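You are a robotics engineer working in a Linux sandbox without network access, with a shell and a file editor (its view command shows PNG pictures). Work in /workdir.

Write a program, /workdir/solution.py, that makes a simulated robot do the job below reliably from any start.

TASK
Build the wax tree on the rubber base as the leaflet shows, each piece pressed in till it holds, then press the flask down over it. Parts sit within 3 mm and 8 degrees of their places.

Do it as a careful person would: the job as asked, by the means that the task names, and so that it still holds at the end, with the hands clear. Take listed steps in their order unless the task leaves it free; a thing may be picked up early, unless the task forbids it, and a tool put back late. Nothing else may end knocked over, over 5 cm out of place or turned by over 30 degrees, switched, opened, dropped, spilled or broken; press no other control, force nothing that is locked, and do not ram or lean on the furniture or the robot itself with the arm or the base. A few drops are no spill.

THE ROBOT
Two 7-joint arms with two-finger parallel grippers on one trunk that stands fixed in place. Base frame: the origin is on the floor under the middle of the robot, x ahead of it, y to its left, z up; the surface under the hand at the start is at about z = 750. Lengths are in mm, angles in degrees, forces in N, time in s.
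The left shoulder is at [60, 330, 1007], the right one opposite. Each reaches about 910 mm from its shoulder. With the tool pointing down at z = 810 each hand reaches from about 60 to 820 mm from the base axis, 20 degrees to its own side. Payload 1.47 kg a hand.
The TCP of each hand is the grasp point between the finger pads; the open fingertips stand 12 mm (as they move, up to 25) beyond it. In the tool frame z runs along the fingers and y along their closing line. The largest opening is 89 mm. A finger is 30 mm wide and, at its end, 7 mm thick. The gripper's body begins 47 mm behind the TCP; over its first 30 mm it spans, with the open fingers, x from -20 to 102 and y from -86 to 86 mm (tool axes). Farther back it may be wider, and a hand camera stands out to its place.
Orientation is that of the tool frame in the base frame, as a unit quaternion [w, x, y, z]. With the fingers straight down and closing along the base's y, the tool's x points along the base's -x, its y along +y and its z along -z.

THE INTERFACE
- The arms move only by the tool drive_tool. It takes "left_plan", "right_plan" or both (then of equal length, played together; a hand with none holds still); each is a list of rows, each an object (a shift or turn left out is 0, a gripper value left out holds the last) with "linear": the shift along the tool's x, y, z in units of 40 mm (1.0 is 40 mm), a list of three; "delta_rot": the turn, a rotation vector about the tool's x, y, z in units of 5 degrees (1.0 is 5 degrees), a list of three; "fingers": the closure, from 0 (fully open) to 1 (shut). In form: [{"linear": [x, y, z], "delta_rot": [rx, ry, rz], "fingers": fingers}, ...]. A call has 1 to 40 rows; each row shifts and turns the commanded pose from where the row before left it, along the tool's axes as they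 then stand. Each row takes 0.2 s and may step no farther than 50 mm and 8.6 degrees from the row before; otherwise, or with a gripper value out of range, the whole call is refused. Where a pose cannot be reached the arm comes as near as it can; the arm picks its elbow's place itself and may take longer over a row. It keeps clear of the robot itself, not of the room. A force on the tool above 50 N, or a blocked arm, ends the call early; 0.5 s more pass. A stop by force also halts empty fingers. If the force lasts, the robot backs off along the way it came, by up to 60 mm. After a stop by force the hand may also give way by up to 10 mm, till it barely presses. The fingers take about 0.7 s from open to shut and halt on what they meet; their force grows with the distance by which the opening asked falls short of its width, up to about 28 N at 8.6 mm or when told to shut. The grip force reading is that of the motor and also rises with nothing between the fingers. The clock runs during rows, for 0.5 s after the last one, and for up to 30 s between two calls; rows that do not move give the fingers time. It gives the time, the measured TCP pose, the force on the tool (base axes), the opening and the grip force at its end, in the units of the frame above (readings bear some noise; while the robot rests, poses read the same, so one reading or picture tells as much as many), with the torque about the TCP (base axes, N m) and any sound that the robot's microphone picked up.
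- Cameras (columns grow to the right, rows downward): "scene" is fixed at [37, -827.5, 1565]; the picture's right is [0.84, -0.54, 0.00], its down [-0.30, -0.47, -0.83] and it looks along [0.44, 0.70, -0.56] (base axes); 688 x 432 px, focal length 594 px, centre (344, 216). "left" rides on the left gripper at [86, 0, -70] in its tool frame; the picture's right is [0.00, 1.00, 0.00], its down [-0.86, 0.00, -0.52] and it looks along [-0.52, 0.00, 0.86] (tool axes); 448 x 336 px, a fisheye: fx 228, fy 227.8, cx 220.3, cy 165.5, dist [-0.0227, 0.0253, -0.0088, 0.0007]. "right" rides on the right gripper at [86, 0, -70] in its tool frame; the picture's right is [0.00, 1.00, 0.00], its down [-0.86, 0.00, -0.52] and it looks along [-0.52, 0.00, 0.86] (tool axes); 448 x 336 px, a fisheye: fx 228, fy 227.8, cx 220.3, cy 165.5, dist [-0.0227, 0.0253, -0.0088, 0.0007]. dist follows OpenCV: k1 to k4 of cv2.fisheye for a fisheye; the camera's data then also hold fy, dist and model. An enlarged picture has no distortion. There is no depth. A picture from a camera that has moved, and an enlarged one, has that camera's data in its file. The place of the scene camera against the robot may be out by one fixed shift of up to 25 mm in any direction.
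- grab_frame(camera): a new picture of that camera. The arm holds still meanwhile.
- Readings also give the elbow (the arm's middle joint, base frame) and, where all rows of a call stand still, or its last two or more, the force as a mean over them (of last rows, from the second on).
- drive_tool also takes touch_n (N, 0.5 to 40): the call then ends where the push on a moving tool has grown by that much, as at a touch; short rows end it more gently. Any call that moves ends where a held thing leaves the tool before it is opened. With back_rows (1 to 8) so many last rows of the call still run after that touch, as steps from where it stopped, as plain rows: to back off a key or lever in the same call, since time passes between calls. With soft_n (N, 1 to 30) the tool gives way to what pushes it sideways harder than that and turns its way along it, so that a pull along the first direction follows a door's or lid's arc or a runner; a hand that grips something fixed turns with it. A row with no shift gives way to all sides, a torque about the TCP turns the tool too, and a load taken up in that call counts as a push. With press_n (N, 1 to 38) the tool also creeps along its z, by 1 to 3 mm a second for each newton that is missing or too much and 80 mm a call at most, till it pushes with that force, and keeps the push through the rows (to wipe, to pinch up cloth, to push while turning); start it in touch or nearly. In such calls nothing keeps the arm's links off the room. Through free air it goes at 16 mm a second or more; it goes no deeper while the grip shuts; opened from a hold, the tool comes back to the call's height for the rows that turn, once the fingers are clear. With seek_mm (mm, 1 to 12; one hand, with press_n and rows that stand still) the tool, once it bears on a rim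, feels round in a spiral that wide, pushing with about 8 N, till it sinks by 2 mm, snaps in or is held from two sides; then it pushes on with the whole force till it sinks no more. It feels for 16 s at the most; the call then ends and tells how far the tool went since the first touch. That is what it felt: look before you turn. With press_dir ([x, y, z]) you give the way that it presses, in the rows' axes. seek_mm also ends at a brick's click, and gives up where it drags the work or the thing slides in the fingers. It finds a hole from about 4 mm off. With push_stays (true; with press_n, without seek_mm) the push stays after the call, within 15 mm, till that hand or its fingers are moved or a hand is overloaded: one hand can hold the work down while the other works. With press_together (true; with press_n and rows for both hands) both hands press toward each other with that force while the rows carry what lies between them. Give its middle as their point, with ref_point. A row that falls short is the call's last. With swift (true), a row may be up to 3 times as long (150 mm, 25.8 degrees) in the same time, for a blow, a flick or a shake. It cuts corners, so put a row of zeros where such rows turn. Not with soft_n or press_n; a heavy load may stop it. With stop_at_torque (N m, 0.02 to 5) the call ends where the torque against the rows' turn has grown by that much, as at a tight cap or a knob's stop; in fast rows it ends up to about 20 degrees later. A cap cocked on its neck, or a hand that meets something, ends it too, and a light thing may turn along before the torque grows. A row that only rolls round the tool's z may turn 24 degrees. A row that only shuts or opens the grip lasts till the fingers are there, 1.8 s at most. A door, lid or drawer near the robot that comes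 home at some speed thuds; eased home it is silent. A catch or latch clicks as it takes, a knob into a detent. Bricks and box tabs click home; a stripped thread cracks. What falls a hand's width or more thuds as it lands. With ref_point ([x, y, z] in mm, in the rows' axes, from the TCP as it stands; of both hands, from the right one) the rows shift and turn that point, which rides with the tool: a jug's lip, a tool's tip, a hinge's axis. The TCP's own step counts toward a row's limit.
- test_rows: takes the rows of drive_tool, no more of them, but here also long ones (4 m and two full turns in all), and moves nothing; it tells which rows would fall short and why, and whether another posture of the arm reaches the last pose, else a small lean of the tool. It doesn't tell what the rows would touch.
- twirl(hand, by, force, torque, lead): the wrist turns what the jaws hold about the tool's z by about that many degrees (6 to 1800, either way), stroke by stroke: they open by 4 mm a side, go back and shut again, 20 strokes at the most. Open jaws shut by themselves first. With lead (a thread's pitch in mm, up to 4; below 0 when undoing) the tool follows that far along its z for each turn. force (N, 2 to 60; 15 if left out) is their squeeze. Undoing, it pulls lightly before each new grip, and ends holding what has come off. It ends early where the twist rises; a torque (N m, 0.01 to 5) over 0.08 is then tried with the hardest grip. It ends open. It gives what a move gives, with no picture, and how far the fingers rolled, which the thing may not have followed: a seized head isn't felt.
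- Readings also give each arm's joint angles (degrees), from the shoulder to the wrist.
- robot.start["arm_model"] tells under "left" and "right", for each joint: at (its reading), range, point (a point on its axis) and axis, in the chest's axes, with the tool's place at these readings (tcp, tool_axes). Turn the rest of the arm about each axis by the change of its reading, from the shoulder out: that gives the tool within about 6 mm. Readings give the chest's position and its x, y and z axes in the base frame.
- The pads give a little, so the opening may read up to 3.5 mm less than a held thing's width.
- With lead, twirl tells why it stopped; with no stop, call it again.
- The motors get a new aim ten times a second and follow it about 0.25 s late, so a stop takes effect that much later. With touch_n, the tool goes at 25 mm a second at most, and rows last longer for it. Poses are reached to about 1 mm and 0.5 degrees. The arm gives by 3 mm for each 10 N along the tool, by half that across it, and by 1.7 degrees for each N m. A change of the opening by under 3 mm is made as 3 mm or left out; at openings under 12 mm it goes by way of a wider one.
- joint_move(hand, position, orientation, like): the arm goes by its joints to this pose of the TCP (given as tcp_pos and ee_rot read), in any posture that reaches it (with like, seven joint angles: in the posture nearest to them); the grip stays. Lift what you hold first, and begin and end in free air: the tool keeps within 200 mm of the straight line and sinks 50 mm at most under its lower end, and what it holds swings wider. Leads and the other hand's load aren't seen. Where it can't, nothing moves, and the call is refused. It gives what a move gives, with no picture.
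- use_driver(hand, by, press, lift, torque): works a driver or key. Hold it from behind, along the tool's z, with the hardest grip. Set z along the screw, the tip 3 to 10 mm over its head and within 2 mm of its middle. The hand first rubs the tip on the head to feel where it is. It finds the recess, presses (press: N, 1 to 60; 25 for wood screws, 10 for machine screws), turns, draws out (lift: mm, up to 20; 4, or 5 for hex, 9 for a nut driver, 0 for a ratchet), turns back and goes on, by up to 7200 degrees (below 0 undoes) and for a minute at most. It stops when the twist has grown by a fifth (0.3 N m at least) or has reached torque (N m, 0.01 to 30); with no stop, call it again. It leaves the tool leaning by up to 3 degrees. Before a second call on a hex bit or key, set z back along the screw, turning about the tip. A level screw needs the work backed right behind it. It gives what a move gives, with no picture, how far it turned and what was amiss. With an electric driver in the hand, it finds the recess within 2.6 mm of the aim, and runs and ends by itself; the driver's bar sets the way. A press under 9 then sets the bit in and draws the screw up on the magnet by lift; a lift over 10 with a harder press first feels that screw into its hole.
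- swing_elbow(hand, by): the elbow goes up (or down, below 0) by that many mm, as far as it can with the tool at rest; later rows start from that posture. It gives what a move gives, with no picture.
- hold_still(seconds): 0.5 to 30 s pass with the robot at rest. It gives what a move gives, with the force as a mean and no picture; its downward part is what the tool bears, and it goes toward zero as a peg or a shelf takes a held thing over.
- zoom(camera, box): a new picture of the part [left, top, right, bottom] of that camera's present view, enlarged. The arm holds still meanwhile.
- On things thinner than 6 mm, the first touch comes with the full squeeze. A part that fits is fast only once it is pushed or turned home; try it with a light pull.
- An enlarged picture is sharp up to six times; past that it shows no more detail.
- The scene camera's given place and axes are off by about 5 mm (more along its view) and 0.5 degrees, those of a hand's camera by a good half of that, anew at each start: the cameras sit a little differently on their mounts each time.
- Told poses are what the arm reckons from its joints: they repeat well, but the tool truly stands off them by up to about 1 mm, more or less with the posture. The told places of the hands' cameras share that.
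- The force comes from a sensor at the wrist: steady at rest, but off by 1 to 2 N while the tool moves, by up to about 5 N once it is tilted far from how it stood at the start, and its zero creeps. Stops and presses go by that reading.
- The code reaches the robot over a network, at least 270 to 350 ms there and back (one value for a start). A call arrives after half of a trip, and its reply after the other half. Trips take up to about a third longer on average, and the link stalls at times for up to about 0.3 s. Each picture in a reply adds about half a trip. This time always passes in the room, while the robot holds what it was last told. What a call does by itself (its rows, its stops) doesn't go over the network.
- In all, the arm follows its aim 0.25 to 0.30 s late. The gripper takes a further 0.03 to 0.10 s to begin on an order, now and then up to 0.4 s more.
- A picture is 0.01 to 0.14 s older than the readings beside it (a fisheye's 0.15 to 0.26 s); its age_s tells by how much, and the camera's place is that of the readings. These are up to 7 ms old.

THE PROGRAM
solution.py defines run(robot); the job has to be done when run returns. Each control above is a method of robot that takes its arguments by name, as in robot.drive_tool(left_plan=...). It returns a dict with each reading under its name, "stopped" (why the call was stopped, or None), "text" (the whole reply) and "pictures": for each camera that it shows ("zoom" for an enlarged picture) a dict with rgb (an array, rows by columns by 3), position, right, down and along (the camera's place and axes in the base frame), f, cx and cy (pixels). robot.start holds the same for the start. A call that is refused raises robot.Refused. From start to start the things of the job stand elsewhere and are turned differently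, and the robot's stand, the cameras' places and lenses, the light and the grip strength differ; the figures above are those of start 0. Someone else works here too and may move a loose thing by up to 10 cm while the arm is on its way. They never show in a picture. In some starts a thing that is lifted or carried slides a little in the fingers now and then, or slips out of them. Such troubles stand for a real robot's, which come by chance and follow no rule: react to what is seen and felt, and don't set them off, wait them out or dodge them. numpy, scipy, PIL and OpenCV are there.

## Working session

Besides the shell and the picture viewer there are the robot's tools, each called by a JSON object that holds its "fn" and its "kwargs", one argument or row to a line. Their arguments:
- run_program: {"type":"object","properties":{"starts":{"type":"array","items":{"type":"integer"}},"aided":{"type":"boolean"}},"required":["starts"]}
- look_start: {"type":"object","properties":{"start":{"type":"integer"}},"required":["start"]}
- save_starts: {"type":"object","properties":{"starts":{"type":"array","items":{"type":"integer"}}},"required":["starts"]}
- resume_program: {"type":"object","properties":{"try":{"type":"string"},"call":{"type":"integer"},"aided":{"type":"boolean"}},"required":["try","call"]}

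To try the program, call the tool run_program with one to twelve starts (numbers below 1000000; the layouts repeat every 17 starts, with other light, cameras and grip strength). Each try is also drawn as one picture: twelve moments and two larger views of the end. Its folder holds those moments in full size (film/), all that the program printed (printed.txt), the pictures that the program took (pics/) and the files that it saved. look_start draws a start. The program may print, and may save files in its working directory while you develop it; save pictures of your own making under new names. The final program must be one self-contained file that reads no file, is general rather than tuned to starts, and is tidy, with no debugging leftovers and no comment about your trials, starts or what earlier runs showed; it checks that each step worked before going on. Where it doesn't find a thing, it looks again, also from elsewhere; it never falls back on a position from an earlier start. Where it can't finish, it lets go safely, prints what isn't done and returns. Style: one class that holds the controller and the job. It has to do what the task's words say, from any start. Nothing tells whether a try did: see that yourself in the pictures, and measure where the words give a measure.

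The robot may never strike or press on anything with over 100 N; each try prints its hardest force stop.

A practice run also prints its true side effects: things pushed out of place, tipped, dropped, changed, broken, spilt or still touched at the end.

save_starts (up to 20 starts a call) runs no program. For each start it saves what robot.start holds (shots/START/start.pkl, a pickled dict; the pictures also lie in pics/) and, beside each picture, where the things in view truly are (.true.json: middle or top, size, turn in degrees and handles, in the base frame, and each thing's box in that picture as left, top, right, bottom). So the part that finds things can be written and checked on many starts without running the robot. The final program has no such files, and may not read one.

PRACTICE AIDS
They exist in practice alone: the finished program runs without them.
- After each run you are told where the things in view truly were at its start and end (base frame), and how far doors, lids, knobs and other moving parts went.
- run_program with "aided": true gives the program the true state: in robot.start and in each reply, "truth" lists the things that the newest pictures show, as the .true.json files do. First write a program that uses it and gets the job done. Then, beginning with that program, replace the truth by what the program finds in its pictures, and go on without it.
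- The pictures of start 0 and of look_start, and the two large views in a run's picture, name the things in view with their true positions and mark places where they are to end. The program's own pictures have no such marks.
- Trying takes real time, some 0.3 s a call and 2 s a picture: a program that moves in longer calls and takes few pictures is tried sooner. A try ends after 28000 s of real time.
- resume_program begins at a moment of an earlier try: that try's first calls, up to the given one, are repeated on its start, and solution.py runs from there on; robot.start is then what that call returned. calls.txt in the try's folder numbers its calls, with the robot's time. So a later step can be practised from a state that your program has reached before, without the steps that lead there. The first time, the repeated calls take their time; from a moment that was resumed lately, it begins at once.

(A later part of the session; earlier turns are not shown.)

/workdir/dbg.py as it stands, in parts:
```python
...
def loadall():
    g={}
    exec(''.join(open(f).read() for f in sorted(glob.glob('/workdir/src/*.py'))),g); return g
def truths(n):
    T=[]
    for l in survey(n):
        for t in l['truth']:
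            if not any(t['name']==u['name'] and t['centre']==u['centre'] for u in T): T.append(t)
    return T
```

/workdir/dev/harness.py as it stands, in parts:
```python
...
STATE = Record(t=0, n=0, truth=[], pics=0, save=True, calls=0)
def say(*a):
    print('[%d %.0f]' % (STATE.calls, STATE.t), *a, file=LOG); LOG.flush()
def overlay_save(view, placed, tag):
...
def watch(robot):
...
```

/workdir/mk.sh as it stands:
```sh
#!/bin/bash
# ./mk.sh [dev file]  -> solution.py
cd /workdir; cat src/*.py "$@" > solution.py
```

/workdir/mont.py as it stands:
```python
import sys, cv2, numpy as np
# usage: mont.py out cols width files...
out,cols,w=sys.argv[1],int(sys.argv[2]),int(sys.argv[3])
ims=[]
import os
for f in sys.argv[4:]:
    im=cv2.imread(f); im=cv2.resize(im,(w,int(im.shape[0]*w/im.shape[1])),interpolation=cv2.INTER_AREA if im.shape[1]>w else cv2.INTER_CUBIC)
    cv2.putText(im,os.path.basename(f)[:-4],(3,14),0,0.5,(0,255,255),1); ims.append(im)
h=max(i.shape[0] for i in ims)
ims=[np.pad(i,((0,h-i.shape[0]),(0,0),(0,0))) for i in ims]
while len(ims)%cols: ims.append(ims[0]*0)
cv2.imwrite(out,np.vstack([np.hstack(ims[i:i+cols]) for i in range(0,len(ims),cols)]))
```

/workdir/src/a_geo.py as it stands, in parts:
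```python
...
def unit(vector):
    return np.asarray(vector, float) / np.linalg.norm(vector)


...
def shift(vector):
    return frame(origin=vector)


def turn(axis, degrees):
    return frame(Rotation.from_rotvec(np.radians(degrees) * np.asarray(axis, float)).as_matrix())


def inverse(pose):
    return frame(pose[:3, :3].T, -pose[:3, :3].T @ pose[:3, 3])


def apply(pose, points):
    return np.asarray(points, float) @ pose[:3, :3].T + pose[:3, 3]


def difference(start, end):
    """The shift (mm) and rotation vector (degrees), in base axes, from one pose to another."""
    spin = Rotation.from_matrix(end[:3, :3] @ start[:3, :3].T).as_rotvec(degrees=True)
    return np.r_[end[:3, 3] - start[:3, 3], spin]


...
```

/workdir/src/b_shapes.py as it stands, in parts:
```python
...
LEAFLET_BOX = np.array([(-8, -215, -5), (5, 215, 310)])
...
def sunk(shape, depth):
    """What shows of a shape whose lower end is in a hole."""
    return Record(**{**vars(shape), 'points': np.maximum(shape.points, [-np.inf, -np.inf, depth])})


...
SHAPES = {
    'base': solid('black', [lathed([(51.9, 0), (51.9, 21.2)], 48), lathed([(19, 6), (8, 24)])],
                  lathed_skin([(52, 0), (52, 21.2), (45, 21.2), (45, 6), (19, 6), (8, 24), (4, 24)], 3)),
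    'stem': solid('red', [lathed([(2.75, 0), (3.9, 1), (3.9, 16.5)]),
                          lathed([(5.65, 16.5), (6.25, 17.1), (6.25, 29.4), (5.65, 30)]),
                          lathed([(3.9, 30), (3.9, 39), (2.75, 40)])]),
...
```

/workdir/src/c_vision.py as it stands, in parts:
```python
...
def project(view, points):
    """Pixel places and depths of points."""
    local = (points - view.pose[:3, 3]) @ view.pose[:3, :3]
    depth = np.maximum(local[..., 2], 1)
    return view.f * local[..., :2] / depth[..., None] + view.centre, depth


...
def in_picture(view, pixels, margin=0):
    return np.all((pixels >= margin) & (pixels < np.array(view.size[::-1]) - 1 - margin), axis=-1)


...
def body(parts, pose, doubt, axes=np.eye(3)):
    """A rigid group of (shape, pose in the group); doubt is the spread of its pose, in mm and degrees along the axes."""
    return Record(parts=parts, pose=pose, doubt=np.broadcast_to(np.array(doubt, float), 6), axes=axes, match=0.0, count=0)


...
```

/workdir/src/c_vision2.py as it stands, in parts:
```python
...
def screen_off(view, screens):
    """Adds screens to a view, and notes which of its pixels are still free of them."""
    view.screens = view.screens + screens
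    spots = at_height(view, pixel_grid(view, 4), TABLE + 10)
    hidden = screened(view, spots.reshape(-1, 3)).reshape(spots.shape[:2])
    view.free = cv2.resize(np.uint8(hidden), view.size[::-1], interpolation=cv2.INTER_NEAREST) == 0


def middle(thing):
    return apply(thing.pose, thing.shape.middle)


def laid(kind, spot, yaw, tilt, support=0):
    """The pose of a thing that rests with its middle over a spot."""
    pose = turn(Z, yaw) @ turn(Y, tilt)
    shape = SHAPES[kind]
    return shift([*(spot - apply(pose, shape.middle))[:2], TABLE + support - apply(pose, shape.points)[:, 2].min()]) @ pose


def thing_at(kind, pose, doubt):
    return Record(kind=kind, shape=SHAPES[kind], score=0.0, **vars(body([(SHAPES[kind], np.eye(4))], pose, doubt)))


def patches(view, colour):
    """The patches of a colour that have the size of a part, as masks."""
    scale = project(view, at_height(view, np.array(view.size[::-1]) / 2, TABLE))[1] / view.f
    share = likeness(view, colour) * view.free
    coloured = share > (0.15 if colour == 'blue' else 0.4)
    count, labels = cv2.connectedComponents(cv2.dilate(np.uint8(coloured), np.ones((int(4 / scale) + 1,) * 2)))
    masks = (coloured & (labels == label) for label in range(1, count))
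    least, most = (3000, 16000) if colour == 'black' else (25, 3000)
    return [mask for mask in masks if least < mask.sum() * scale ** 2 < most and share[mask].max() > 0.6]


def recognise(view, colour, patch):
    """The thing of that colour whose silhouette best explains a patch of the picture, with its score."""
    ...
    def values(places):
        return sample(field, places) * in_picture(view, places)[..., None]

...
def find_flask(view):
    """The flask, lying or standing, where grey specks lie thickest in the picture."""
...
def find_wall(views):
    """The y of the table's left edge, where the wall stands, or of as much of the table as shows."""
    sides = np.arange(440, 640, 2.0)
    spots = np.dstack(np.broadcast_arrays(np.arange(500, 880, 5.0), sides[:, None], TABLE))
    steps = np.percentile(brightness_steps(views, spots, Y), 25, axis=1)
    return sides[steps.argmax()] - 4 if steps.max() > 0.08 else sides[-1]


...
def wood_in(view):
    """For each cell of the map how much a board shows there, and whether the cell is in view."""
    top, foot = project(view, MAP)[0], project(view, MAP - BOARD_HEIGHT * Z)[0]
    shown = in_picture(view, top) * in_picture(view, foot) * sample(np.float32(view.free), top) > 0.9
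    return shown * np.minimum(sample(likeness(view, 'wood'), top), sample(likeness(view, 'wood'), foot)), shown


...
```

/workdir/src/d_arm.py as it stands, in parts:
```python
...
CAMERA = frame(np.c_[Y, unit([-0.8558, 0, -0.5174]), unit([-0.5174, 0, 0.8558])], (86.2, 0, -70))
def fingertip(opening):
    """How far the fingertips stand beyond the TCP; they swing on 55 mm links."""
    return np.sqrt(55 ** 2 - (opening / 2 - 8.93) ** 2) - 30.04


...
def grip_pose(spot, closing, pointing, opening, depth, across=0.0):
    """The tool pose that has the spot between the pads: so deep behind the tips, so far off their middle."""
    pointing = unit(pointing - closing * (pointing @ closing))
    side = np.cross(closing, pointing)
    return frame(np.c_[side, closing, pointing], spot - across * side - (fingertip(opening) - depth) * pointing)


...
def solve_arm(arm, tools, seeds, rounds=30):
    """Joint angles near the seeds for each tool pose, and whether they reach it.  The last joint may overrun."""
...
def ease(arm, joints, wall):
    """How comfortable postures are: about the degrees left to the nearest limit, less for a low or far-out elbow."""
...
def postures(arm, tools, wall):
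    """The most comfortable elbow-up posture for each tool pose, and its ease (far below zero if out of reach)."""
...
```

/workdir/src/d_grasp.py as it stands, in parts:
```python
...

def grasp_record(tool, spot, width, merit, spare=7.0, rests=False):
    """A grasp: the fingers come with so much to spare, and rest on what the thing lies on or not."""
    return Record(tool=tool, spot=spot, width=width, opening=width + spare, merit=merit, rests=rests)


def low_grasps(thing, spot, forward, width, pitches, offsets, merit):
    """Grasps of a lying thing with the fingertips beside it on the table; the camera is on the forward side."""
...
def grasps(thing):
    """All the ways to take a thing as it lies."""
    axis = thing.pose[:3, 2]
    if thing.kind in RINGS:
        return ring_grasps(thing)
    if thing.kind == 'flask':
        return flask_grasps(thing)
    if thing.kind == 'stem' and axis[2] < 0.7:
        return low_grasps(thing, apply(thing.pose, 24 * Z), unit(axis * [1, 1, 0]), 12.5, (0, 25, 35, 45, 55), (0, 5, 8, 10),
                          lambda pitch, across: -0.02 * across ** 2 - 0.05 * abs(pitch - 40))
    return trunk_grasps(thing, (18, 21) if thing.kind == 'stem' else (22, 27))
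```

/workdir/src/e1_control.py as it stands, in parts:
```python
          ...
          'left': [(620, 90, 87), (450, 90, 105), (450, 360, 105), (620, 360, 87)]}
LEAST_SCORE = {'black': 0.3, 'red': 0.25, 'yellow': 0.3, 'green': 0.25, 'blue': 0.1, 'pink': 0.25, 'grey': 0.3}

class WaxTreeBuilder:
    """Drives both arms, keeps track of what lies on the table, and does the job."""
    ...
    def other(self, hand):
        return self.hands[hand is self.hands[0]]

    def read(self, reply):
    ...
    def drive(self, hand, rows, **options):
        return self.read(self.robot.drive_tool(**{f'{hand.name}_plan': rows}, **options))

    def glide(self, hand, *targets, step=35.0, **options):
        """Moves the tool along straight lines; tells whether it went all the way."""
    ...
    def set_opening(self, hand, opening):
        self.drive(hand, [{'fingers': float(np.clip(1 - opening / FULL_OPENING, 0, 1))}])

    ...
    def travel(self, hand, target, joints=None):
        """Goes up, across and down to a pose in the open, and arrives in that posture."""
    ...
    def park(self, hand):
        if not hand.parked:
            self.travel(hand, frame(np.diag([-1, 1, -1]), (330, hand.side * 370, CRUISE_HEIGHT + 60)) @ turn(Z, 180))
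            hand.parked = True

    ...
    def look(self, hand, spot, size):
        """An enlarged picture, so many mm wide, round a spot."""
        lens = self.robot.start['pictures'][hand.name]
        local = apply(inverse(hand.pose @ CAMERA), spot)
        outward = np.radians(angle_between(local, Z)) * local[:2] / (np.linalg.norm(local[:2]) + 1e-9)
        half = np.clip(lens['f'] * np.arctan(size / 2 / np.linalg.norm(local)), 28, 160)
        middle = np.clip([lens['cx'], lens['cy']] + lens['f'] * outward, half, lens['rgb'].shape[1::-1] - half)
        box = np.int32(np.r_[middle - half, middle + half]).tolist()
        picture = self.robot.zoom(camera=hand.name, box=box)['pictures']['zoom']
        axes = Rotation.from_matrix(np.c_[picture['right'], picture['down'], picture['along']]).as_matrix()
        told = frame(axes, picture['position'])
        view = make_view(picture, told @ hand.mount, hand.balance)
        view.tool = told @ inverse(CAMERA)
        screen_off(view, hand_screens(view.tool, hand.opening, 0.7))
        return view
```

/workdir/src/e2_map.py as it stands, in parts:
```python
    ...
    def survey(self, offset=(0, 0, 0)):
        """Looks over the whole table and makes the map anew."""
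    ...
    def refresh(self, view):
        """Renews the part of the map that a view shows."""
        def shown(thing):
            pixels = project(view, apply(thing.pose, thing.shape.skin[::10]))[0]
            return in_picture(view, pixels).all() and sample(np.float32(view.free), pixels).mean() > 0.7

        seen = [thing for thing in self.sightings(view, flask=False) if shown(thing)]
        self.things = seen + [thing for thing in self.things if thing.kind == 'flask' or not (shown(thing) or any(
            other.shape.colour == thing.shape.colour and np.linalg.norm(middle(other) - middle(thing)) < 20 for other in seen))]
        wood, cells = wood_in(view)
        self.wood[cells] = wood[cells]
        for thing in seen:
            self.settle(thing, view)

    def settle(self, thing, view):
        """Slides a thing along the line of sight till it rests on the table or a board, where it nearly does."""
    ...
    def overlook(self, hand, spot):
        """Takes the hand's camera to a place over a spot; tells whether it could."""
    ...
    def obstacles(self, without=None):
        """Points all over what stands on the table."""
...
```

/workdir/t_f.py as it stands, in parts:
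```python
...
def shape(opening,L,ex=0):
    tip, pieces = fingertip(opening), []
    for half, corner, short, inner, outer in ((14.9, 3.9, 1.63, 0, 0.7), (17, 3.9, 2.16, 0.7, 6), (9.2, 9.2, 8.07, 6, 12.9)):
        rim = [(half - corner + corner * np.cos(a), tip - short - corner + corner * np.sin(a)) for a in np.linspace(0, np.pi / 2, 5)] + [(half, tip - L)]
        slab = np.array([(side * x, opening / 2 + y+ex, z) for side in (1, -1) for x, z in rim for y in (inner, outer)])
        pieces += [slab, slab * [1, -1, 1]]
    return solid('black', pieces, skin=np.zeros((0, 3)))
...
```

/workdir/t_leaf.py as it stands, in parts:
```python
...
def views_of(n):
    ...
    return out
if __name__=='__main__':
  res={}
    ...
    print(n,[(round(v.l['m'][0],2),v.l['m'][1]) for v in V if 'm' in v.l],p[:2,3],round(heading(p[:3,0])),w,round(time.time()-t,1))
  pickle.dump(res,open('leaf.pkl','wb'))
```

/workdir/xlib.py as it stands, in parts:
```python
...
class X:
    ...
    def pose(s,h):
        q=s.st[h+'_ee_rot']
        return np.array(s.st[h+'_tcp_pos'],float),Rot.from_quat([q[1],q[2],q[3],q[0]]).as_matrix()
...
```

```bash
cd /workdir && cat runs/012_start0/log.txt; head -22 runs/012_start4/log.txt; python3 mont.py v/a.png 5 380 runs/012_start0/o*.jpg runs/012_start4/o*.jpg; head -12 runs/012_start0/calls.txt | cut -c1-250
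```

```text
[38 53] survey 32.95565724372864 584.0 697.4649869108052
[38 53] band [552.34 -25.59 771.85] tilt 0 s0.82 m1.00
[38 53] band [593.96  24.18 771.79] tilt 1 s0.73 m0.86
[38 53] band [515.53  22.98 771.83] tilt 0 s0.73 m1.00
[38 53] band [474.52 -25.05 771.84] tilt 0 s0.69 m0.88
[38 53] band [433.66  23.52 771.8 ] tilt 0 s0.67 m0.89
[38 53] base [449.91 165.37 762.  ] tilt 0 s0.98 m1.00
[38 53] dome [509.62 -54.58 754.11] tilt 82 s0.59 m0.78
[38 53] flask [ 613.3 -151.5  794.5] tilt 90 s0.72 m0.55
[38 53] red tier [630.23 397.17 779.54] tilt 4 s0.87 m1.00
[38 53] signet [575.83 214.54 753.84] tilt 85 s0.76 m0.98
[38 53] signet [689.98 111.11 753.77] tilt 85 s0.70 m0.85
[38 53] signet [694.86  43.21 753.68] tilt 85 s0.65 m0.78
[38 53] signet [397.03 -49.53 753.78] tilt 85 s0.64 m0.63
[38 53] signet [378.41 338.68 753.76] tilt 85 s0.52 m0.72
[38 53] stem [558.21 142.88 756.13] tilt 90 s0.75 m1.00
[38 53] yellow tier [663.95 206.39 770.92] tilt 115 s0.48 m0.76
[42 76] base True ['base [448.82 166.84 762.  ] tilt 0 s0.98 m1.00'] [[449.0, 167.0, 762.0]]
[46 81] stem True ['stem [557.51 143.69 756.28] tilt 90 s0.90 m1.00'] [[558.0, 143.0, 756.0]]
[50 87] red tier True ['red tier [628.01 396.79 786.07] tilt 1 s0.86 m0.97'] [[628.0, 396.0, 792.0]]
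[54 94] yellow tier True ['yellow tier [666.03 199.6  773.44] tilt 1 s0.74 m0.98'] [[668.0, 202.0, 773.0]]
[58 101] dome True ['dome [510.85 -55.35 754.51] tilt 81 s0.94 m1.00'] [[511.0, -55.0, 754.0]]
[58 101] band [555.07 -24.34 771.87] tilt 2 s0.91 m0.99
[58 101] band [474.66 -23.96 771.88] tilt 2 s0.92 m1.00
[58 101] band [515.24  23.33 771.86] tilt 1 s0.84 m0.89
[58 101] band [335.39 196.09 766.86] tilt 0 s0.34 m0.17
[58 101] band [593.96  24.18 771.79] tilt 1 s0.73 m0.86
[58 101] band [433.66  23.52 771.8 ] tilt 0 s0.67 m0.89
[58 101] base [448.82 166.84 762.  ] tilt 0 s0.98 m1.00
[58 101] dome [510.85 -55.35 754.51] tilt 81 s0.94 m1.00
[58 101] flask [ 613.3 -151.5  794.5] tilt 90 s0.72 m0.55
[58 101] red tier [628.01 396.79 786.07] tilt 1 s0.86 m0.97
[58 101] signet [690.42 111.42 753.8 ] tilt 85 s0.89 m1.00
[58 101] signet [576.74 214.67 753.55] tilt 84 s0.90 m1.00
[58 101] signet [694.86  43.21 753.68] tilt 85 s0.65 m0.78
[58 101] signet [397.03 -49.53 753.78] tilt 85 s0.64 m0.63
[58 101] signet [378.41 338.68 753.76] tilt 85 s0.52 m0.72
[58 101] stem [557.51 143.69 756.28] tilt 90 s0.90 m1.00
[58 101] yellow tier [666.03 199.6  773.44] tilt 1 s0.74 m0.98
[38 54] survey 32.717790842056274 486.0 728.4309299506485
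[38 54] band [ 669.68 -100.94  752.9 ] tilt 88 s0.84 m1.00
[38 54] band [489.35 -69.83 771.85] tilt 0 s0.78 m1.00
[38 54] band [569.43 -77.49 771.82] tilt 0 s0.74 m0.89
[38 54] band [ 525.35 -121.42  771.84] tilt 0 s0.74 m0.96
[38 54] band [ 603.91 -128.57  771.85] tilt 0 s0.71 m0.95
[38 54] base [627.59  35.26 762.  ] tilt 0 s0.98 m1.00
[38 54] dome [ 472.71 -193.42  754.21] tilt 82 s0.73 m0.88
[38 54] flask [ 649.79 -257.82  794.5 ] tilt 90 s0.85 m0.71
[38 54] red tier [418.01 214.25 776.66] tilt 2 s0.65 m1.00
[38 54] signet [737.99  97.74 753.62] tilt 85 s0.66 m0.80
[38 54] signet [432.16  63.25 753.58] tilt 85 s0.64 m0.64
[38 54] signet [535.73  13.49 753.74] tilt 85 s0.64 m1.00
[38 54] signet [518.11 112.79 753.64] tilt 85 s0.56 m0.69
[38 54] signet [ 462.88 -266.74  753.62] tilt 85 s0.52 m0.55
[38 54] stem [430.21 141.57 756.13] tilt 90 s0.72 m1.00
[38 54] yellow tier [659.81 362.38 772.29] tilt 13 s0.73 m0.99
[42 76] base True ['base [628.5   34.06 762.  ] tilt 0 s0.97 m0.97'] [[628.0, 33.0, 762.0]]
[46 82] stem True ['stem [429.64 141.66 756.28] tilt 90 s0.91 m1.00'] [[429.0, 141.0, 756.0]]
[50 89] red tier True ['red tier [417.87 214.37 778.29] tilt 1 s0.72 m0.98'] [[416.0, 213.0, 778.0]]
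[54 97] yellow tier True ['yellow tier [660.24 358.63 776.84] tilt 15 s0.86 m0.99'] [[659.0, 360.0, 778.0]]
[60 108] dome True ['dome [ 473.54 -194.79  754.54] tilt 80 s0.93 m0.99'] [[473.0, -196.0, 754.0]]
1 3.3 s joint_move
2 4.7 s drive_tool
3 9.4 s joint_move
4 10.8 s drive_tool
5 11.1 s zoom
6 12.9 s drive_tool
7 13.2 s zoom
8 14.9 s drive_tool
9 15.2 s zoom
10 16.8 s drive_tool
11 18.4 s joint_move
12 19.8 s drive_tool
```

View /workdir/v/a.png

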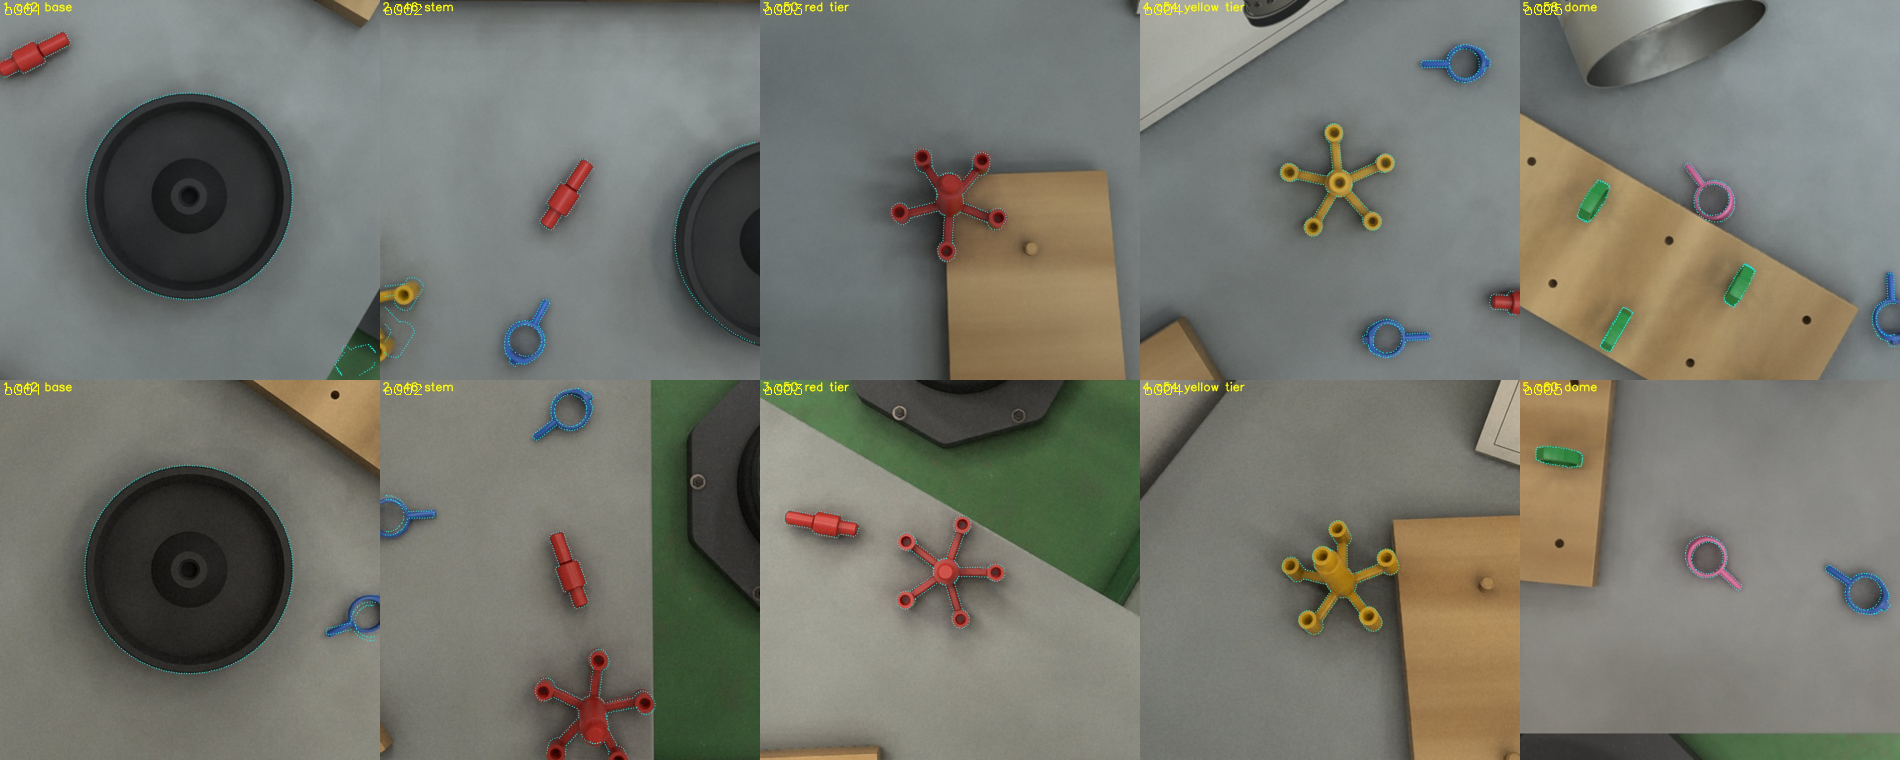

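```bash
cd /workdir && cat > src/e3_pick.py <<'E'

    # ------------------------------------------------------------ planning

    def plan(self, thing, goals, hands=None):
        """The best hand and grasp to take a thing from where it lies to one of the goal poses; None if there is none."""
        ways = grasps(thing)
        tools = np.array([way.tool for way in ways])
        others = self.obstacles(without=thing)
        everything = np.vstack([others, apply(thing.pose, thing.shape.skin)])
        room = np.min([self.room(tools @ shift(-back * Z), ways[0].opening, everything) for back in (0, 15, 35)], axis=0)
        which = np.repeat(np.flatnonzero(room > 0.4), len(goals))
        goals = np.tile(goals, (len(which) // len(goals), 1, 1))
        places = goals @ inverse(thing.pose) @ tools[which]
        upright = (places[:, 2, 2] < 0.05) & (places[:, 2, 0] > -0.55)
        which, goals, places = which[upright], goals[upright], places[upright]
        if not len(which):
            return None
        loose = release_opening(ways[0].width)
        there = np.min([self.room(poses, loose, others) for poses in (places, shift(12 * Z) @ places, places @ shift(-15 * Z))], axis=0)
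        merit = np.array([way.merit for way in ways])[which] + sum(3 * np.sqrt(np.clip(gap, 0, 4)) for gap in (room[which], there))
        ranked = [index for index in np.argsort(-merit, kind='stable') if there[index] > 0.4]
        for batch in (ranked[first:first + 150] for first in range(0, len(ranked), 150)):
            options = []
            for hand in hands or self.hands:
                used, lookup = np.unique(which[batch], return_inverse=True)
                taking, easy = (values[lookup] for values in self.working_postures(hand, tools[used]))
                if easy.max() < LEAST_EASE:
                    continue
                putting, also_easy = self.working_postures(hand, places[batch])
                comfort = np.minimum(easy, also_easy)
                options += [Record(hand=hand, index=which[index], grasp=ways[which[index]], goal=goals[index],
                                   taking=taking[k], putting=putting[k], room=(room[which[index]], there[index]), comfort=comfort[k],
                                   merit=merit[index] + 0.3 * min(comfort[k], 15) + hand.side)
                            for k, index in enumerate(batch) if comfort[k] >= LEAST_EASE]
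            if options:
                return max(options, key=lambda option: option.merit)
        return None

    def working_postures(self, hand, tools):
        """Postures for these poses, and their ease there and a little higher up."""
        joints, comfort = postures(hand.arm, tools, self.wall)
        higher, reached = solve_arm(hand.arm, shift(70 * Z) @ tools, joints, 12)
        return joints, np.minimum(comfort, np.where(reached, ease(hand.arm, higher, self.wall), -1000))

    # ------------------------------------------------------------ taking

    def pick(self, thing, plan):
        """Takes a thing as planned; tells whether the hand now holds it."""
        hand, grasp = plan.hand, plan.grasp
        self.park(self.other(hand))
        self.set_opening(hand, grasp.opening)
        if not self.travel(hand, grasp.tool @ shift(-45 * Z), plan.taking):
            return False
        for back, reaches in ((15, (8, 5, 3, 2, 1.2, 0.7)), (0, (2, 1.2, 0.7, 0.5))):
            before, view = thing.pose, self.look(hand, middle(thing), 3 * thing.shape.middle[2] + 20)
            thing.doubt = np.array([2, 2, 5, 6, 6, 6.0] if back else [1, 1, 1, 2, 2, 2.0])
            fit([thing], [view], reaches)
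            self.settle(thing, view)
            if thing.match < 0.5 or np.abs(difference(before, thing.pose)).max() > 15:
                return False
            grasp = min(grasps(thing), key=lambda other: np.abs(difference(grasp.tool, other.tool)).sum())
            if not self.glide(hand, grasp.tool @ shift(-max(back, 2 * grasp.rests) * Z), step=12):
                return False
        if grasp.rests:
            self.touch_down(hand)
        grip = inverse(hand.pose) @ thing.pose
        self.set_opening(hand, 0)
        hand.load = Record(kind=thing.kind, shape=thing.shape, width=grasp.width, spot=apply(inverse(hand.pose), grasp.spot) * [1, 0, 1],
                           grip=shift(-apply(inverse(hand.pose), grasp.spot)[1] * Y) @ grip)
        self.things = [other for other in self.things if other is not thing]
        self.glide(hand, shift(30 * Z) @ hand.pose, step=6)
        return self.examine(hand)

    def touch_down(self, hand):
        """Lowers the fingertips till they just touch the table."""
        down = -hand.pose[2, :3]
        self.drive(hand, [{'linear': (down * 0.5 / 40).tolist()}] * 10, touch_n=3)

    def held_body(self, hand, view, doubt):
        """The hand's load, as a body that may have slid or swung between the pads by so much."""
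        centre = view.tool @ shift(hand.load.spot)
        return body([(hand.load.shape, shift(-hand.load.spot) @ hand.load.grip)], centre,
                    doubt * np.array([1, 0.3, 1, 3, 3, 3]), centre[:3, :3])

    def examine(self, hand):
        """Finds how the load sits between the fingers; tells whether it is there."""
        load = hand.load
        view = self.look(hand, apply(hand.pose @ load.grip, load.shape.middle), 3 * load.shape.middle[2])
        held = self.held_body(hand, view, 1.0)
        fit([held], [view], (4, 3, 2, 1.2, 0.7, 0.5))
        load.grip = inverse(view.tool) @ held.pose @ held.parts[0][1]
        return held.match > 0.4
E
cat > src/e4_insert.py <<'E'

    # ------------------------------------------------------------ building

    def sight_up(self, hand, seat, parent, size, doubt):
        """Fits the load and the tree in one picture, and returns where the seat is."""
        load, tree = hand.load, self.tree
        view = self.look(hand, apply(hand.pose @ load.grip, np.zeros(3)), size)
        held = self.held_body(hand, view, 0.5)
        tree.doubt = doubt * np.array([1, 1, 0.3, 0.1, 0.1, 1])
        fit([held, tree], [view], [reach for reach in (8, 5, 3, 2, 1.2, 0.7, 0.5) if reach <= 2 * doubt])
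        load.grip = inverse(view.tool) @ held.pose @ held.parts[0][1]
        return tree.pose @ seat
E
python3 - <<'E'
p='/workdir/src/e1_control.py'; s=open(p).read()
s=s.replace('''LEAST_SCORE =''','''LEAST_EASE = 3.0
LEAST_SCORE =''')
s=s.replace('''        view.tool = told @ inverse(CAMERA)
''','''        view.tool = hand.pose = told @ inverse(CAMERA)
''')
open(p,'w').write(s)
p='/workdir/src/d_grasp.py'; s=open(p).read()
s=s.replace('''def grasp_record(''','''def release_opening(width):
    return max(width + 4, 12.5)


def grasp_record(''')
open(p,'w').write(s)
p='/workdir/src/c_vision2.py'; s=open(p).read()
s=s.replace('''    return [mask for mask in masks if least < mask.sum() * scale ** 2 < most and share[mask].max() > 0.6]''','''    return [mask for mask in masks if least < mask.sum() * scale ** 2 < most and share[mask].max() > 0.6
            and mask[2:-2, 2:-2].sum() == mask.sum()]''')
open(p,'w').write(s)
E
cat >> dev/harness.py <<'E'
_fit = fit
def fit(bodies, views, reaches=(3, 2, 1.2, 0.7, 0.5)):
    import sys
    who = sys._getframe(1).f_code.co_name
    before = [b.pose for b in bodies]
    _fit(bodies, views, reaches)
    if who not in ('recognise', 'calibrate', 'find_tree'):
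        if STATE.save:
            for v in views: overlay_save(v, [(s, b.pose @ p) for b in bodies for s, p in b.parts], who)
        say('  fit', who, 'o%d' % STATE.pics, *['| m%.2f n%d %s' % (b.match, b.count, (difference(p, b.pose).reshape(2, 3) @ b.axes).ravel()) for b, p in zip(bodies, before) if b.doubt.any()])
def trace(b, *names):
    for name in names:
        def wrap(f, name=name):
            def g(*a, **k):
                t = time.time(); r = f(*a, **k)
                h = [x for x in a if x in b.hands] if False else [x for x in a if any(x is y for y in b.hands)]
                extra = '%s %s open %.1f F%s' % (h[0].name, h[0].pose[:3, 3], h[0].opening, h[0].force) if h else ''
                if name == 'plan':
                    extra = a[0].kind + ('' if r is None else ' %s room %s ease %.0f merit %.1f x%s z%s take%s put%s' % (r.hand.name, np.array(r.room), r.comfort, r.merit, *((r.goal @ inverse(a[0].pose) @ r.grasp.tool)[:3, k] for k in (0, 2)), np.int32(r.taking), np.int32(r.putting)))
                say(name, r if isinstance(r, (bool, np.bool_, str, type(None))) else '', extra, '(%.1fs)' % (time.time() - t))
                return r
            return g
        setattr(b, name, wrap(getattr(b, name)))
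E
cat > dev/t3.py <<'E'
def run(robot):
    watch(robot); b=WaxTreeBuilder(robot); L,R=b.hands
    trace(b,'plan','pick','touch_down','set_opening','travel','examine')
    b.survey()
    def get(kind):
        t=min((t for t in b.things if t.kind==kind),key=lambda t:-middle(t)[1])
        b.overlook(L,middle(t)); b.refresh(b.look(L,middle(t),190))
        return min((u for u in b.things if u.kind==kind),key=lambda u:np.linalg.norm(middle(u)-middle(t)))
    base=get('base'); b.things=[t for t in b.things if t is not base]
    b.tree=body([(SHAPES['base'],np.eye(4))],shift(base.pose[:3,3])@turn(Z,-40),1)
    for kind,seats,depth in (('stem',[shift(7.5*Z)@turn(Z,a) for a in range(0,360,15)],16.5),('red tier',[shift(37.5*Z)@turn(Z,a) for a in range(0,360,72)],10),
                 ('band',[shift((27,0,42))@turn(Z,a) for a in (0,180)],10)):
        t=get(kind); p=b.plan(t,np.array([b.tree.pose@s for s in seats]))
        seat=inverse(b.tree.pose)@p.goal; h=p.hand
        if not b.pick(t,p): return
        def at(height): return shift(height*Z)@b.tree.pose@seat@inverse(h.load.grip)
        b.travel(h,at(depth+25),p.putting)
        for hh,size,d in ((depth+8,130,2),(depth+3,90,1),(depth+3,90,.7),(depth+3,90,.7)):
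            b.sight_up(h,seat,0,size,d); say('  off',difference(at(hh),h.pose)); b.glide(h,at(hh),step=8)
        f0=h.force
        for k in range(int(depth+12)):
            r=b.drive(h,[{'linear':(-h.pose[2,:3]/40).tolist()},{},{}])
            say('   press',difference(at(0),h.pose)[:3],h.force-f0,h.opening)
            if h.force[2]-f0[2]>24: break
        b.sight_up(h,seat,0,90,.7); say('  off',difference(at(0),h.pose))
        b.glide(h,shift(2*Z)@h.pose); say(h.force-f0)
        b.set_opening(h,release_opening(h.load.width)); h.load=None
        b.glide(h,h.pose@shift(-40*Z))
        v=b.look(h,apply(b.tree.pose@seat,10*Z),110)
        part=body([(sunk(SHAPES[kind],depth if kind!='red tier' else 0),np.eye(4))],b.tree.pose@seat,(1,1,3,2,2,2)); fit([part,b.tree],[v],(5,3,2,1,.7))
        say([ (u['name'],u['centre'],u['tilt']) for u in STATE.truth])
        b.tree.parts.append((part.parts[0][0],seat))
E
./mk.sh dev/harness.py dev/t3.py; python3 -c "import solution"; rm -f log.txt
```

```text
(no output)
```

{"fn": "run_program", "kwargs": {
  "starts": [0],
  "aided": true
}}

```text
start 0: the program crashed; ended at 72 s after 42 calls; force stops 0; side effects: none; picture: runs/013_start0/film.png
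truly, at the start (base frame, mm): rubber sprue base middle [449.0, 167.0, 762.0], turned -129.0 degrees; wax stem middle [558.0, 143.0, 756.0], turned -123.0 degrees; red wax tier middle [628.0, 396.0, 792.0], turned -129.0 degrees; wax band middle [435.0, 24.0, 772.0], turned -90.0 degrees; wax band middle [475.0, -24.0, 772.0], turned -90.0 degrees; wax band middle [515.0, 24.0, 772.0], turned -90.0 degrees; wax band middle [555.0, -24.0, 772.0], turned -90.0 degrees; wax band middle [595.0, 24.0, 772.0], turned -90.0 degrees; yellow wax tier middle [668.0, 202.0, 773.0], turned -43.0 degrees; wax signet middle [691.0, 112.0, 753.0], turned -30.0 degrees; wax signet middle [378.0, 341.0, 753.0], turned 105.0 degrees; wax signet middle [695.0, 44.0, 753.0], turned 95.0 degrees; wax signet middle [397.0, -51.0, 753.0], turned -148.0 degrees; wax signet middle [577.0, 215.0, 753.0], turned 152.0 degrees; wax dome middle [511.0, -55.0, 754.0], turned -112.0 degrees; perforated flask middle [614.0, -151.0, 794.0], turned 53.0 degrees
truly, at the end (base frame, mm): rubber sprue base middle [449.0, 167.0, 762.0], turned -129.0 degrees; wax stem middle [558.0, 143.0, 756.0], turned -123.0 degrees; red wax tier middle [628.0, 396.0, 792.0], turned -129.0 degrees; wax band middle [435.0, 24.0, 772.0], turned -90.0 degrees; wax band middle [475.0, -24.0, 772.0], turned -90.0 degrees; wax band middle [515.0, 24.0, 772.0], turned -90.0 degrees; wax band middle [555.0, -24.0, 772.0], turned -90.0 degrees; wax band middle [595.0, 24.0, 772.0], turned -90.0 degrees; yellow wax tier middle [668.0, 202.0, 773.0], turned -43.0 degrees; wax signet middle [378.0, 341.0, 753.0], turned 105.0 degrees; wax signet middle [397.0, -51.0, 753.0], turned -148.0 degrees; wax signet middle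 [577.0, 215.0, 753.0], turned 152.0 degrees; wax dome middle [511.0, -55.0, 754.0], turned -112.0 degrees; perforated flask middle [614.0, -151.0, 794.0], turned 53.0 degrees; tier board middle [534.0, 352.0, 760.0], turned -88.0 degrees; white order box left lid wing middle [424.0, -411.0, 751.0], turned to 0.0 degrees (shut 90.0, open 0.0)
truly, parts that move: white order box left lid wing turns from 90 (shut) to 0 (open) degrees: 0 at the start, 0 to 0 on the way, 0 at the end
Traceback (most recent call last):
  File "solution.py", line 1206, in run
    t=get(kind); p=b.plan(t,np.array([b.tree.pose@s for s in seats]))
  File "solution.py", line 1199, in get
    t=min((t for t in b.things if t.kind==kind),key=lambda t:-middle(t)[1])
ValueError: min() iterable argument is empty
```

```bash
cd /workdir && tail -n +20 runs/013_start0/log.txt | cut -c1-330
```

```text
(no output)
```

```bash
cd /workdir && python3 - <<'E'
p='/workdir/src/e2_map.py'; s=open(p).read()
s=s.replace('''        def shown(thing):
            pixels = project(view, apply(thing.pose, thing.shape.skin[::10]))[0]
            return in_picture(view, pixels).all() and''','''        def shown(thing, margin):
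            pixels = project(view, apply(thing.pose, thing.shape.skin[::10]))[0]
            return in_picture(view, pixels, margin).all() and''')
s=s.replace("flask=False) if shown(thing)]","flask=False) if shown(thing, 0)]").replace("not (shown(thing) or any(","not (shown(thing, 25) or any(")
open(p,'w').write(s)
E
./mk.sh dev/harness.py dev/t3.py
```

```text
(no output)
```

{"fn": "run_program", "kwargs": {
  "starts": [0],
  "aided": true
}}

```text
start 0: the program crashed; ended at 79 s after 46 calls; force stops 0; side effects: none; picture: runs/014_start0/film.png
truly, at the start (base frame, mm): rubber sprue base middle [449.0, 167.0, 762.0], turned -129.0 degrees; wax stem middle [558.0, 143.0, 756.0], turned -123.0 degrees; red wax tier middle [628.0, 396.0, 792.0], turned -129.0 degrees; wax band middle [435.0, 24.0, 772.0], turned -90.0 degrees; wax band middle [475.0, -24.0, 772.0], turned -90.0 degrees; wax band middle [515.0, 24.0, 772.0], turned -90.0 degrees; wax band middle [555.0, -24.0, 772.0], turned -90.0 degrees; wax band middle [595.0, 24.0, 772.0], turned -90.0 degrees; yellow wax tier middle [668.0, 202.0, 773.0], turned -43.0 degrees; wax signet middle [691.0, 112.0, 753.0], turned -30.0 degrees; wax signet middle [378.0, 341.0, 753.0], turned 105.0 degrees; wax signet middle [695.0, 44.0, 753.0], turned 95.0 degrees; wax signet middle [397.0, -51.0, 753.0], turned -148.0 degrees; wax signet middle [577.0, 215.0, 753.0], turned 152.0 degrees; wax dome middle [511.0, -55.0, 754.0], turned -112.0 degrees; perforated flask middle [614.0, -151.0, 794.0], turned 53.0 degrees
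truly, at the end (base frame, mm): rubber sprue base middle [449.0, 167.0, 762.0], turned -129.0 degrees; wax stem middle [558.0, 143.0, 756.0], turned -123.0 degrees; red wax tier middle [628.0, 396.0, 792.0], turned -129.0 degrees; wax band middle [435.0, 24.0, 772.0], turned -90.0 degrees; wax band middle [475.0, -24.0, 772.0], turned -90.0 degrees; wax band middle [515.0, 24.0, 772.0], turned -90.0 degrees; wax band middle [555.0, -24.0, 772.0], turned -90.0 degrees; wax band middle [595.0, 24.0, 772.0], turned -90.0 degrees; yellow wax tier middle [668.0, 202.0, 773.0], turned -43.0 degrees; wax signet middle [378.0, 341.0, 753.0], turned 105.0 degrees; wax signet middle [397.0, -51.0, 753.0], turned -148.0 degrees; wax signet middle [577.0, 215.0, 753.0], turned 152.0 degrees; wax dome middle [511.0, -55.0, 754.0], turned -112.0 degrees; perforated flask middle [614.0, -151.0, 794.0], turned 53.0 degrees; tier board middle [534.0, 352.0, 760.0], turned -88.0 degrees; pattern board middle [535.0, 0.0, 757.0], turned -90.0 degrees
Traceback (most recent call last):
  File "solution.py", line 1207, in run
    seat=inverse(b.tree.pose)@p.goal; h=p.hand
                              ^^^^^^
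AttributeError: 'NoneType' object has no attribute 'goal'
```

```bash
cd /workdir && tail -n +18 runs/014_start0/log.txt | cut -c1-300
```

```text
[45 78] travel True left [556.5 180.  965. ] open 88.4 F[ 0.  -0.3  0.1] (1.1s)
[46 78] plan None stem (0.4s)
```

```bash
cd /workdir && cat > mkmaps.py <<'E'
from t_leaf import *
from multiprocessing import Pool
cv2.setNumThreads(1)
leaf=pickle.load(open('leaf.pkl','rb'))
def one(n):
    V=views_of(n); W=[v for v in V if v.l['name']=='survey']
    for v in W: screen_off(v,[(leaf[n]@turn(Y,20),*LEAFLET_BOX)])
    wood,shown=np.sum([wood_in(v) for v in W],axis=0); things=[]
    for t in truths(n):
        k=[k for k in SHAPES if k.split()[0] in t['name'] and ('wax' in t['name'] or 'rubber' in t['name'] or 'perfor' in t['name'])]
        if not k: continue
        k=k[0]; c=np.array(t['centre'],float)
        if k=='band': P=shift([c[0],c[1],755])@turn(Z,t['yaw']+90)
        elif k=='base': P=shift([c[0],c[1],750])
        elif k=='stem': P=laid(k,c,t['yaw']+180,90)
        elif k in('signet','dome'): P=laid(k,c,t['yaw']-90,85 if k=='signet' else 82)
        else:
            vs=[v for v in V if v.l['name']==t['name']]
            if k=='flask': P=max((find_flask(v) for v in W+vs),key=lambda f:f.score).pose
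            else:
                r=[recognise(v,SHAPES[k].colour,p) for v in vs+W for p in patches(v,SHAPES[k].colour)]
                th=max((x for x in r if x.kind==k and np.linalg.norm(middle(x)-c)<20),key=lambda x:x.score); P=shift(c-middle(th))@th.pose
        things.append((k,P))
    return dict(things=things,wood=wood/np.maximum(shown,1),leaflet=leaf[n],wall=find_wall(W))
if __name__=='__main__':
    with Pool(2) as P: R=P.map(one,range(17))
    pickle.dump(R,open('maps.pkl','wb')); print([len(r['things']) for r in R])
E
python3 mkmaps.py
cat > bench.py <<'E'
from dbg import *
import time
G=loadall(); globals().update(G)
MAPS=pickle.load(open('maps.pkl','rb'))
def builder(n):
    b=WaxTreeBuilder(Record(start=pickle.load(open(f'shots/{n}/start.pkl','rb')))); m=MAPS[n]
    b.things=[thing_at(k,P,1) for k,P in m['things']]; b.wood=m['wood'].copy(); b.leaflet=m['leaflet']; b.wall=m['wall']
    base=[t for t in b.things if t.kind=='base'][0]; b.things=[t for t in b.things if t is not base]
    b.tree=body([(SHAPES['base'],np.eye(4))],base.pose,1)
    return b
E
cat > t.py <<'E'
from bench import *
b=builder(0); t=[t for t in b.things if t.kind=='stem'][0]
ways=grasps(t); tools=np.array([w.tool for w in ways]); o=b.obstacles(t)
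print(len(ways),len(o)); print(b.room(tools,19.5,b.obstacles()))
pl=b.tree.pose@shift(7.5*Z)@inverse(t.pose)@tools
print(pl[:,2,2],pl[:,2,0]); print(b.room(pl,16.5,o)); print(tools[5])
E
python3 t.py
```

```text
[16, 16, 16, 16, 16, 16, 16, 16, 16, 16, 16, 16, 16, 16, 16, 16, 16]
12 19065
[  3.5    3.5    3.5    3.5    3.5    3.5    3.5    1.36   1.36 -20.69 -20.69 -42.08]
[-0.   -0.   -0.   -0.   -0.42 -0.42 -0.42 -0.57 -0.57 -0.71 -0.71 -0.82] [1.   1.   1.   1.   0.91 0.91 0.91 0.82 0.82 0.71 0.71 0.57]
[-37.5  -42.5  -45.5  -47.5   -1.73  -1.96  -4.17  -1.11  -1.78   0.69  -0.53   0.62]
[[  0.49   0.84  -0.23 560.97]
 [  0.76  -0.54  -0.35 147.58]
 [ -0.42   0.    -0.91 778.31]
 [  0.     0.     0.     1.  ]]
```

```bash
cd /workdir && python3 - <<'E'
p='/workdir/src/d_grasp.py'; s=open(p).read()
s=s.replace('''        return low_grasps(thing, apply(thing.pose, 24 * Z), unit(axis * [1, 1, 0]), 12.5, (0, 25, 35, 45, 55), (0, 5, 8, 10),
                          lambda pitch, across: -0.02 * across ** 2 - 0.05 * abs(pitch - 40))''','''        spot, forward = apply(thing.pose, 26 * Z), unit(axis * [1, 1, 0])
        return [grasp for side, pitches in ((1, (0, 24, 28, 32)), (-1, (0, -50, -55)))
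                for grasp in low_grasps(thing, spot, side * forward, 12.5, pitches, side * np.array([0, 3, 6, 9]),
                                        lambda pitch, across: side - 0.02 * across ** 2)]''')
open(p,'w').write(s)
E
cat > t.py <<'E'
from bench import *
b=builder(0); t=[t for t in b.things if t.kind=='stem'][0]
ways=grasps(t); tools=np.array([w.tool for w in ways]); o=b.obstacles(t)
r=b.room(tools,19.5,b.obstacles())
pl=b.tree.pose@shift(7.5*Z)@inverse(t.pose)@tools
for w,a,p,c in zip(ways,r,pl,b.room(pl,16.5,o)): 
    s=apply(inverse(w.tool),w.spot); print('%.2f %.2f'%(p[2,2],p[2,0]),'across %.0f depth %.1f'%(s[0],fingertip(12.5)-s[2]),'%.1f %.1f'%(a,c))
for n in range(17):
    b=builder(n); t=[t for t in b.things if t.kind=='stem'][0]; t0=time.time()
    p=b.plan(t,np.array([b.tree.pose@shift(7.5*Z)@turn(Z,a) for a in range(0,360,15)]))
    print(n,p and (p.hand.name,p.index,np.array(p.room),p.comfort),round(time.time()-t0,1))
E
python3 t.py
```

```text
-0.00 1.00 across 0 depth 6.0 3.5 -35.5
-0.00 1.00 across 3 depth 6.0 3.5 -38.5
-0.00 1.00 across 6 depth 6.0 3.5 -41.5
-0.00 1.00 across 9 depth 6.0 3.5 -44.5
-0.41 0.91 across 3 depth 2.1 3.5 -0.5
-0.41 0.91 across 6 depth 3.5 3.5 -1.4
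-0.41 0.91 across 9 depth 4.8 3.5 -3.0
-0.47 0.88 across 6 depth 3.0 3.5 -1.4
-0.47 0.88 across 9 depth 4.6 3.5 -2.1
-0.53 0.85 across 6 depth 2.6 3.5 -0.4
-0.53 0.85 across 9 depth 4.4 3.5 -1.7
-0.00 -1.00 across 0 depth 6.0 3.5 -85.5
-0.00 -1.00 across -3 depth 6.0 3.5 -88.5
-0.00 -1.00 across -6 depth 6.0 3.5 -91.5
-0.00 -1.00 across -9 depth 6.0 3.5 -94.5
-0.77 -0.64 across -9 depth 3.5 1.4 2.0
-0.82 -0.57 across -9 depth 3.1 -0.2 2.6
0 None 0.7
1 None 0.6
2 None 0.5
3 None 0.4
4 None 0.7
5 None 0.5
6 None 0.6
7 None 0.0
8 None 0.6
9 None 0.1
10 None 0.7
11 None 0.6
12 None 0.7
13 None 0.6
14 None 0.4
15 None 0.0
16 None 0.7
```

```bash
cd /workdir && python3 - <<'E'
p='/workdir/src/d_grasp.py'; s=open(p).read()
s=s.replace('''        spot, forward = apply(thing.pose, 26 * Z), unit(axis * [1, 1, 0])
        return [grasp for side, pitches in ((1, (0, 24, 28, 32)), (-1, (0, -50, -55)))
                for grasp in low_grasps(thing, spot, side * forward, 12.5, pitches, side * np.array([0, 3, 6, 9]),
                                        lambda pitch, across: side - 0.02 * across ** 2)]''','''        return low_grasps(thing, apply(thing.pose, 25 * Z), unit(axis * [1, 1, 0]), 12.5, (0, 20, 24, 28, 32), (0, 5, 7, 9),
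                          lambda pitch, across: -0.01 * across ** 2)''')
open(p,'w').write(s)
s=open('/workdir/dev/t3.py').read()
s=s.replace("[shift(7.5*Z)@turn(Z,a) for a in range(0,360,15)],16.5)","[shift(12.5*Z)@turn(Z,a) for a in range(0,360,15)],11.5)")
s=s.replace("range(int(depth+12))","range(int(depth+(4 if kind=='stem' else 12)))")
s=s.replace('''        v=b.look(h,apply(b.tree.pose@seat,10*Z),110)
''','''        if kind=='stem':
            v=b.look(h,apply(b.tree.pose@seat,10*Z),110); overlay_save(v,[],'rel'); say([ (u['name'],u['centre'],u['tilt']) for u in STATE.truth])
            b.set_opening(h,0)
            T=grip_pose(apply(b.tree.pose,55*Z),Y,-Z,0,0)@turn(Z,180); b.travel(h,T); f0=h.force
            for k in range(25):
                r=b.drive(h,[{'linear':(-h.pose[2,:3]/40).tolist()},{},{}])
                say('   top',h.pose[2,3]-fingertip(0)-750,h.force-f0,h.opening)
                if h.force[2]-f0[2]>28: break
            b.glide(h,shift(50*Z)@h.pose); b.set_opening(h,60); seat=shift(7.5*Z); depth=16.5
        v=b.look(h,apply(b.tree.pose@seat,10*Z),110)
''')
open('/workdir/dev/t3.py','w').write(s)
E
sed -i 's/shift(7.5\*Z)@turn/shift(12.5*Z)@turn/' t.py; python3 t.py | tail -17; ./mk.sh dev/harness.py dev/t3.py
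```

```text
0 ('left', np.int64(13), array([3.5 , 0.88]), np.float64(19.128141058590305)) 1.1
1 ('left', np.int64(13), array([3.5 , 0.88]), np.float64(22.501860744582455)) 1.0
2 ('left', np.int64(13), array([3.5 , 0.88]), np.float64(22.981606772139077)) 0.7
3 ('left', np.int64(10), array([3.5 , 0.96]), np.float64(21.642272647484027)) 0.7
4 ('left', np.int64(13), array([3.5 , 0.88]), np.float64(13.153561403508142)) 1.1
5 ('left', np.int64(13), array([3.5 , 0.88]), np.float64(22.09999719178123)) 0.8
6 ('left', np.int64(13), array([3.5 , 0.88]), np.float64(22.715211927927456)) 1.0
7 None 0.0
8 ('left', np.int64(10), array([3.5 , 0.96]), np.float64(23.52168055389521)) 0.8
9 None 0.1
10 None 0.9
11 None 0.7
12 ('left', np.int64(13), array([3.5 , 0.88]), np.float64(23.26372082005575)) 0.8
13 None 0.8
14 None 0.5
15 None 0.0
16 ('left', np.int64(13), array([3.5 , 0.88]), np.float64(15.838432796650835)) 0.9
```

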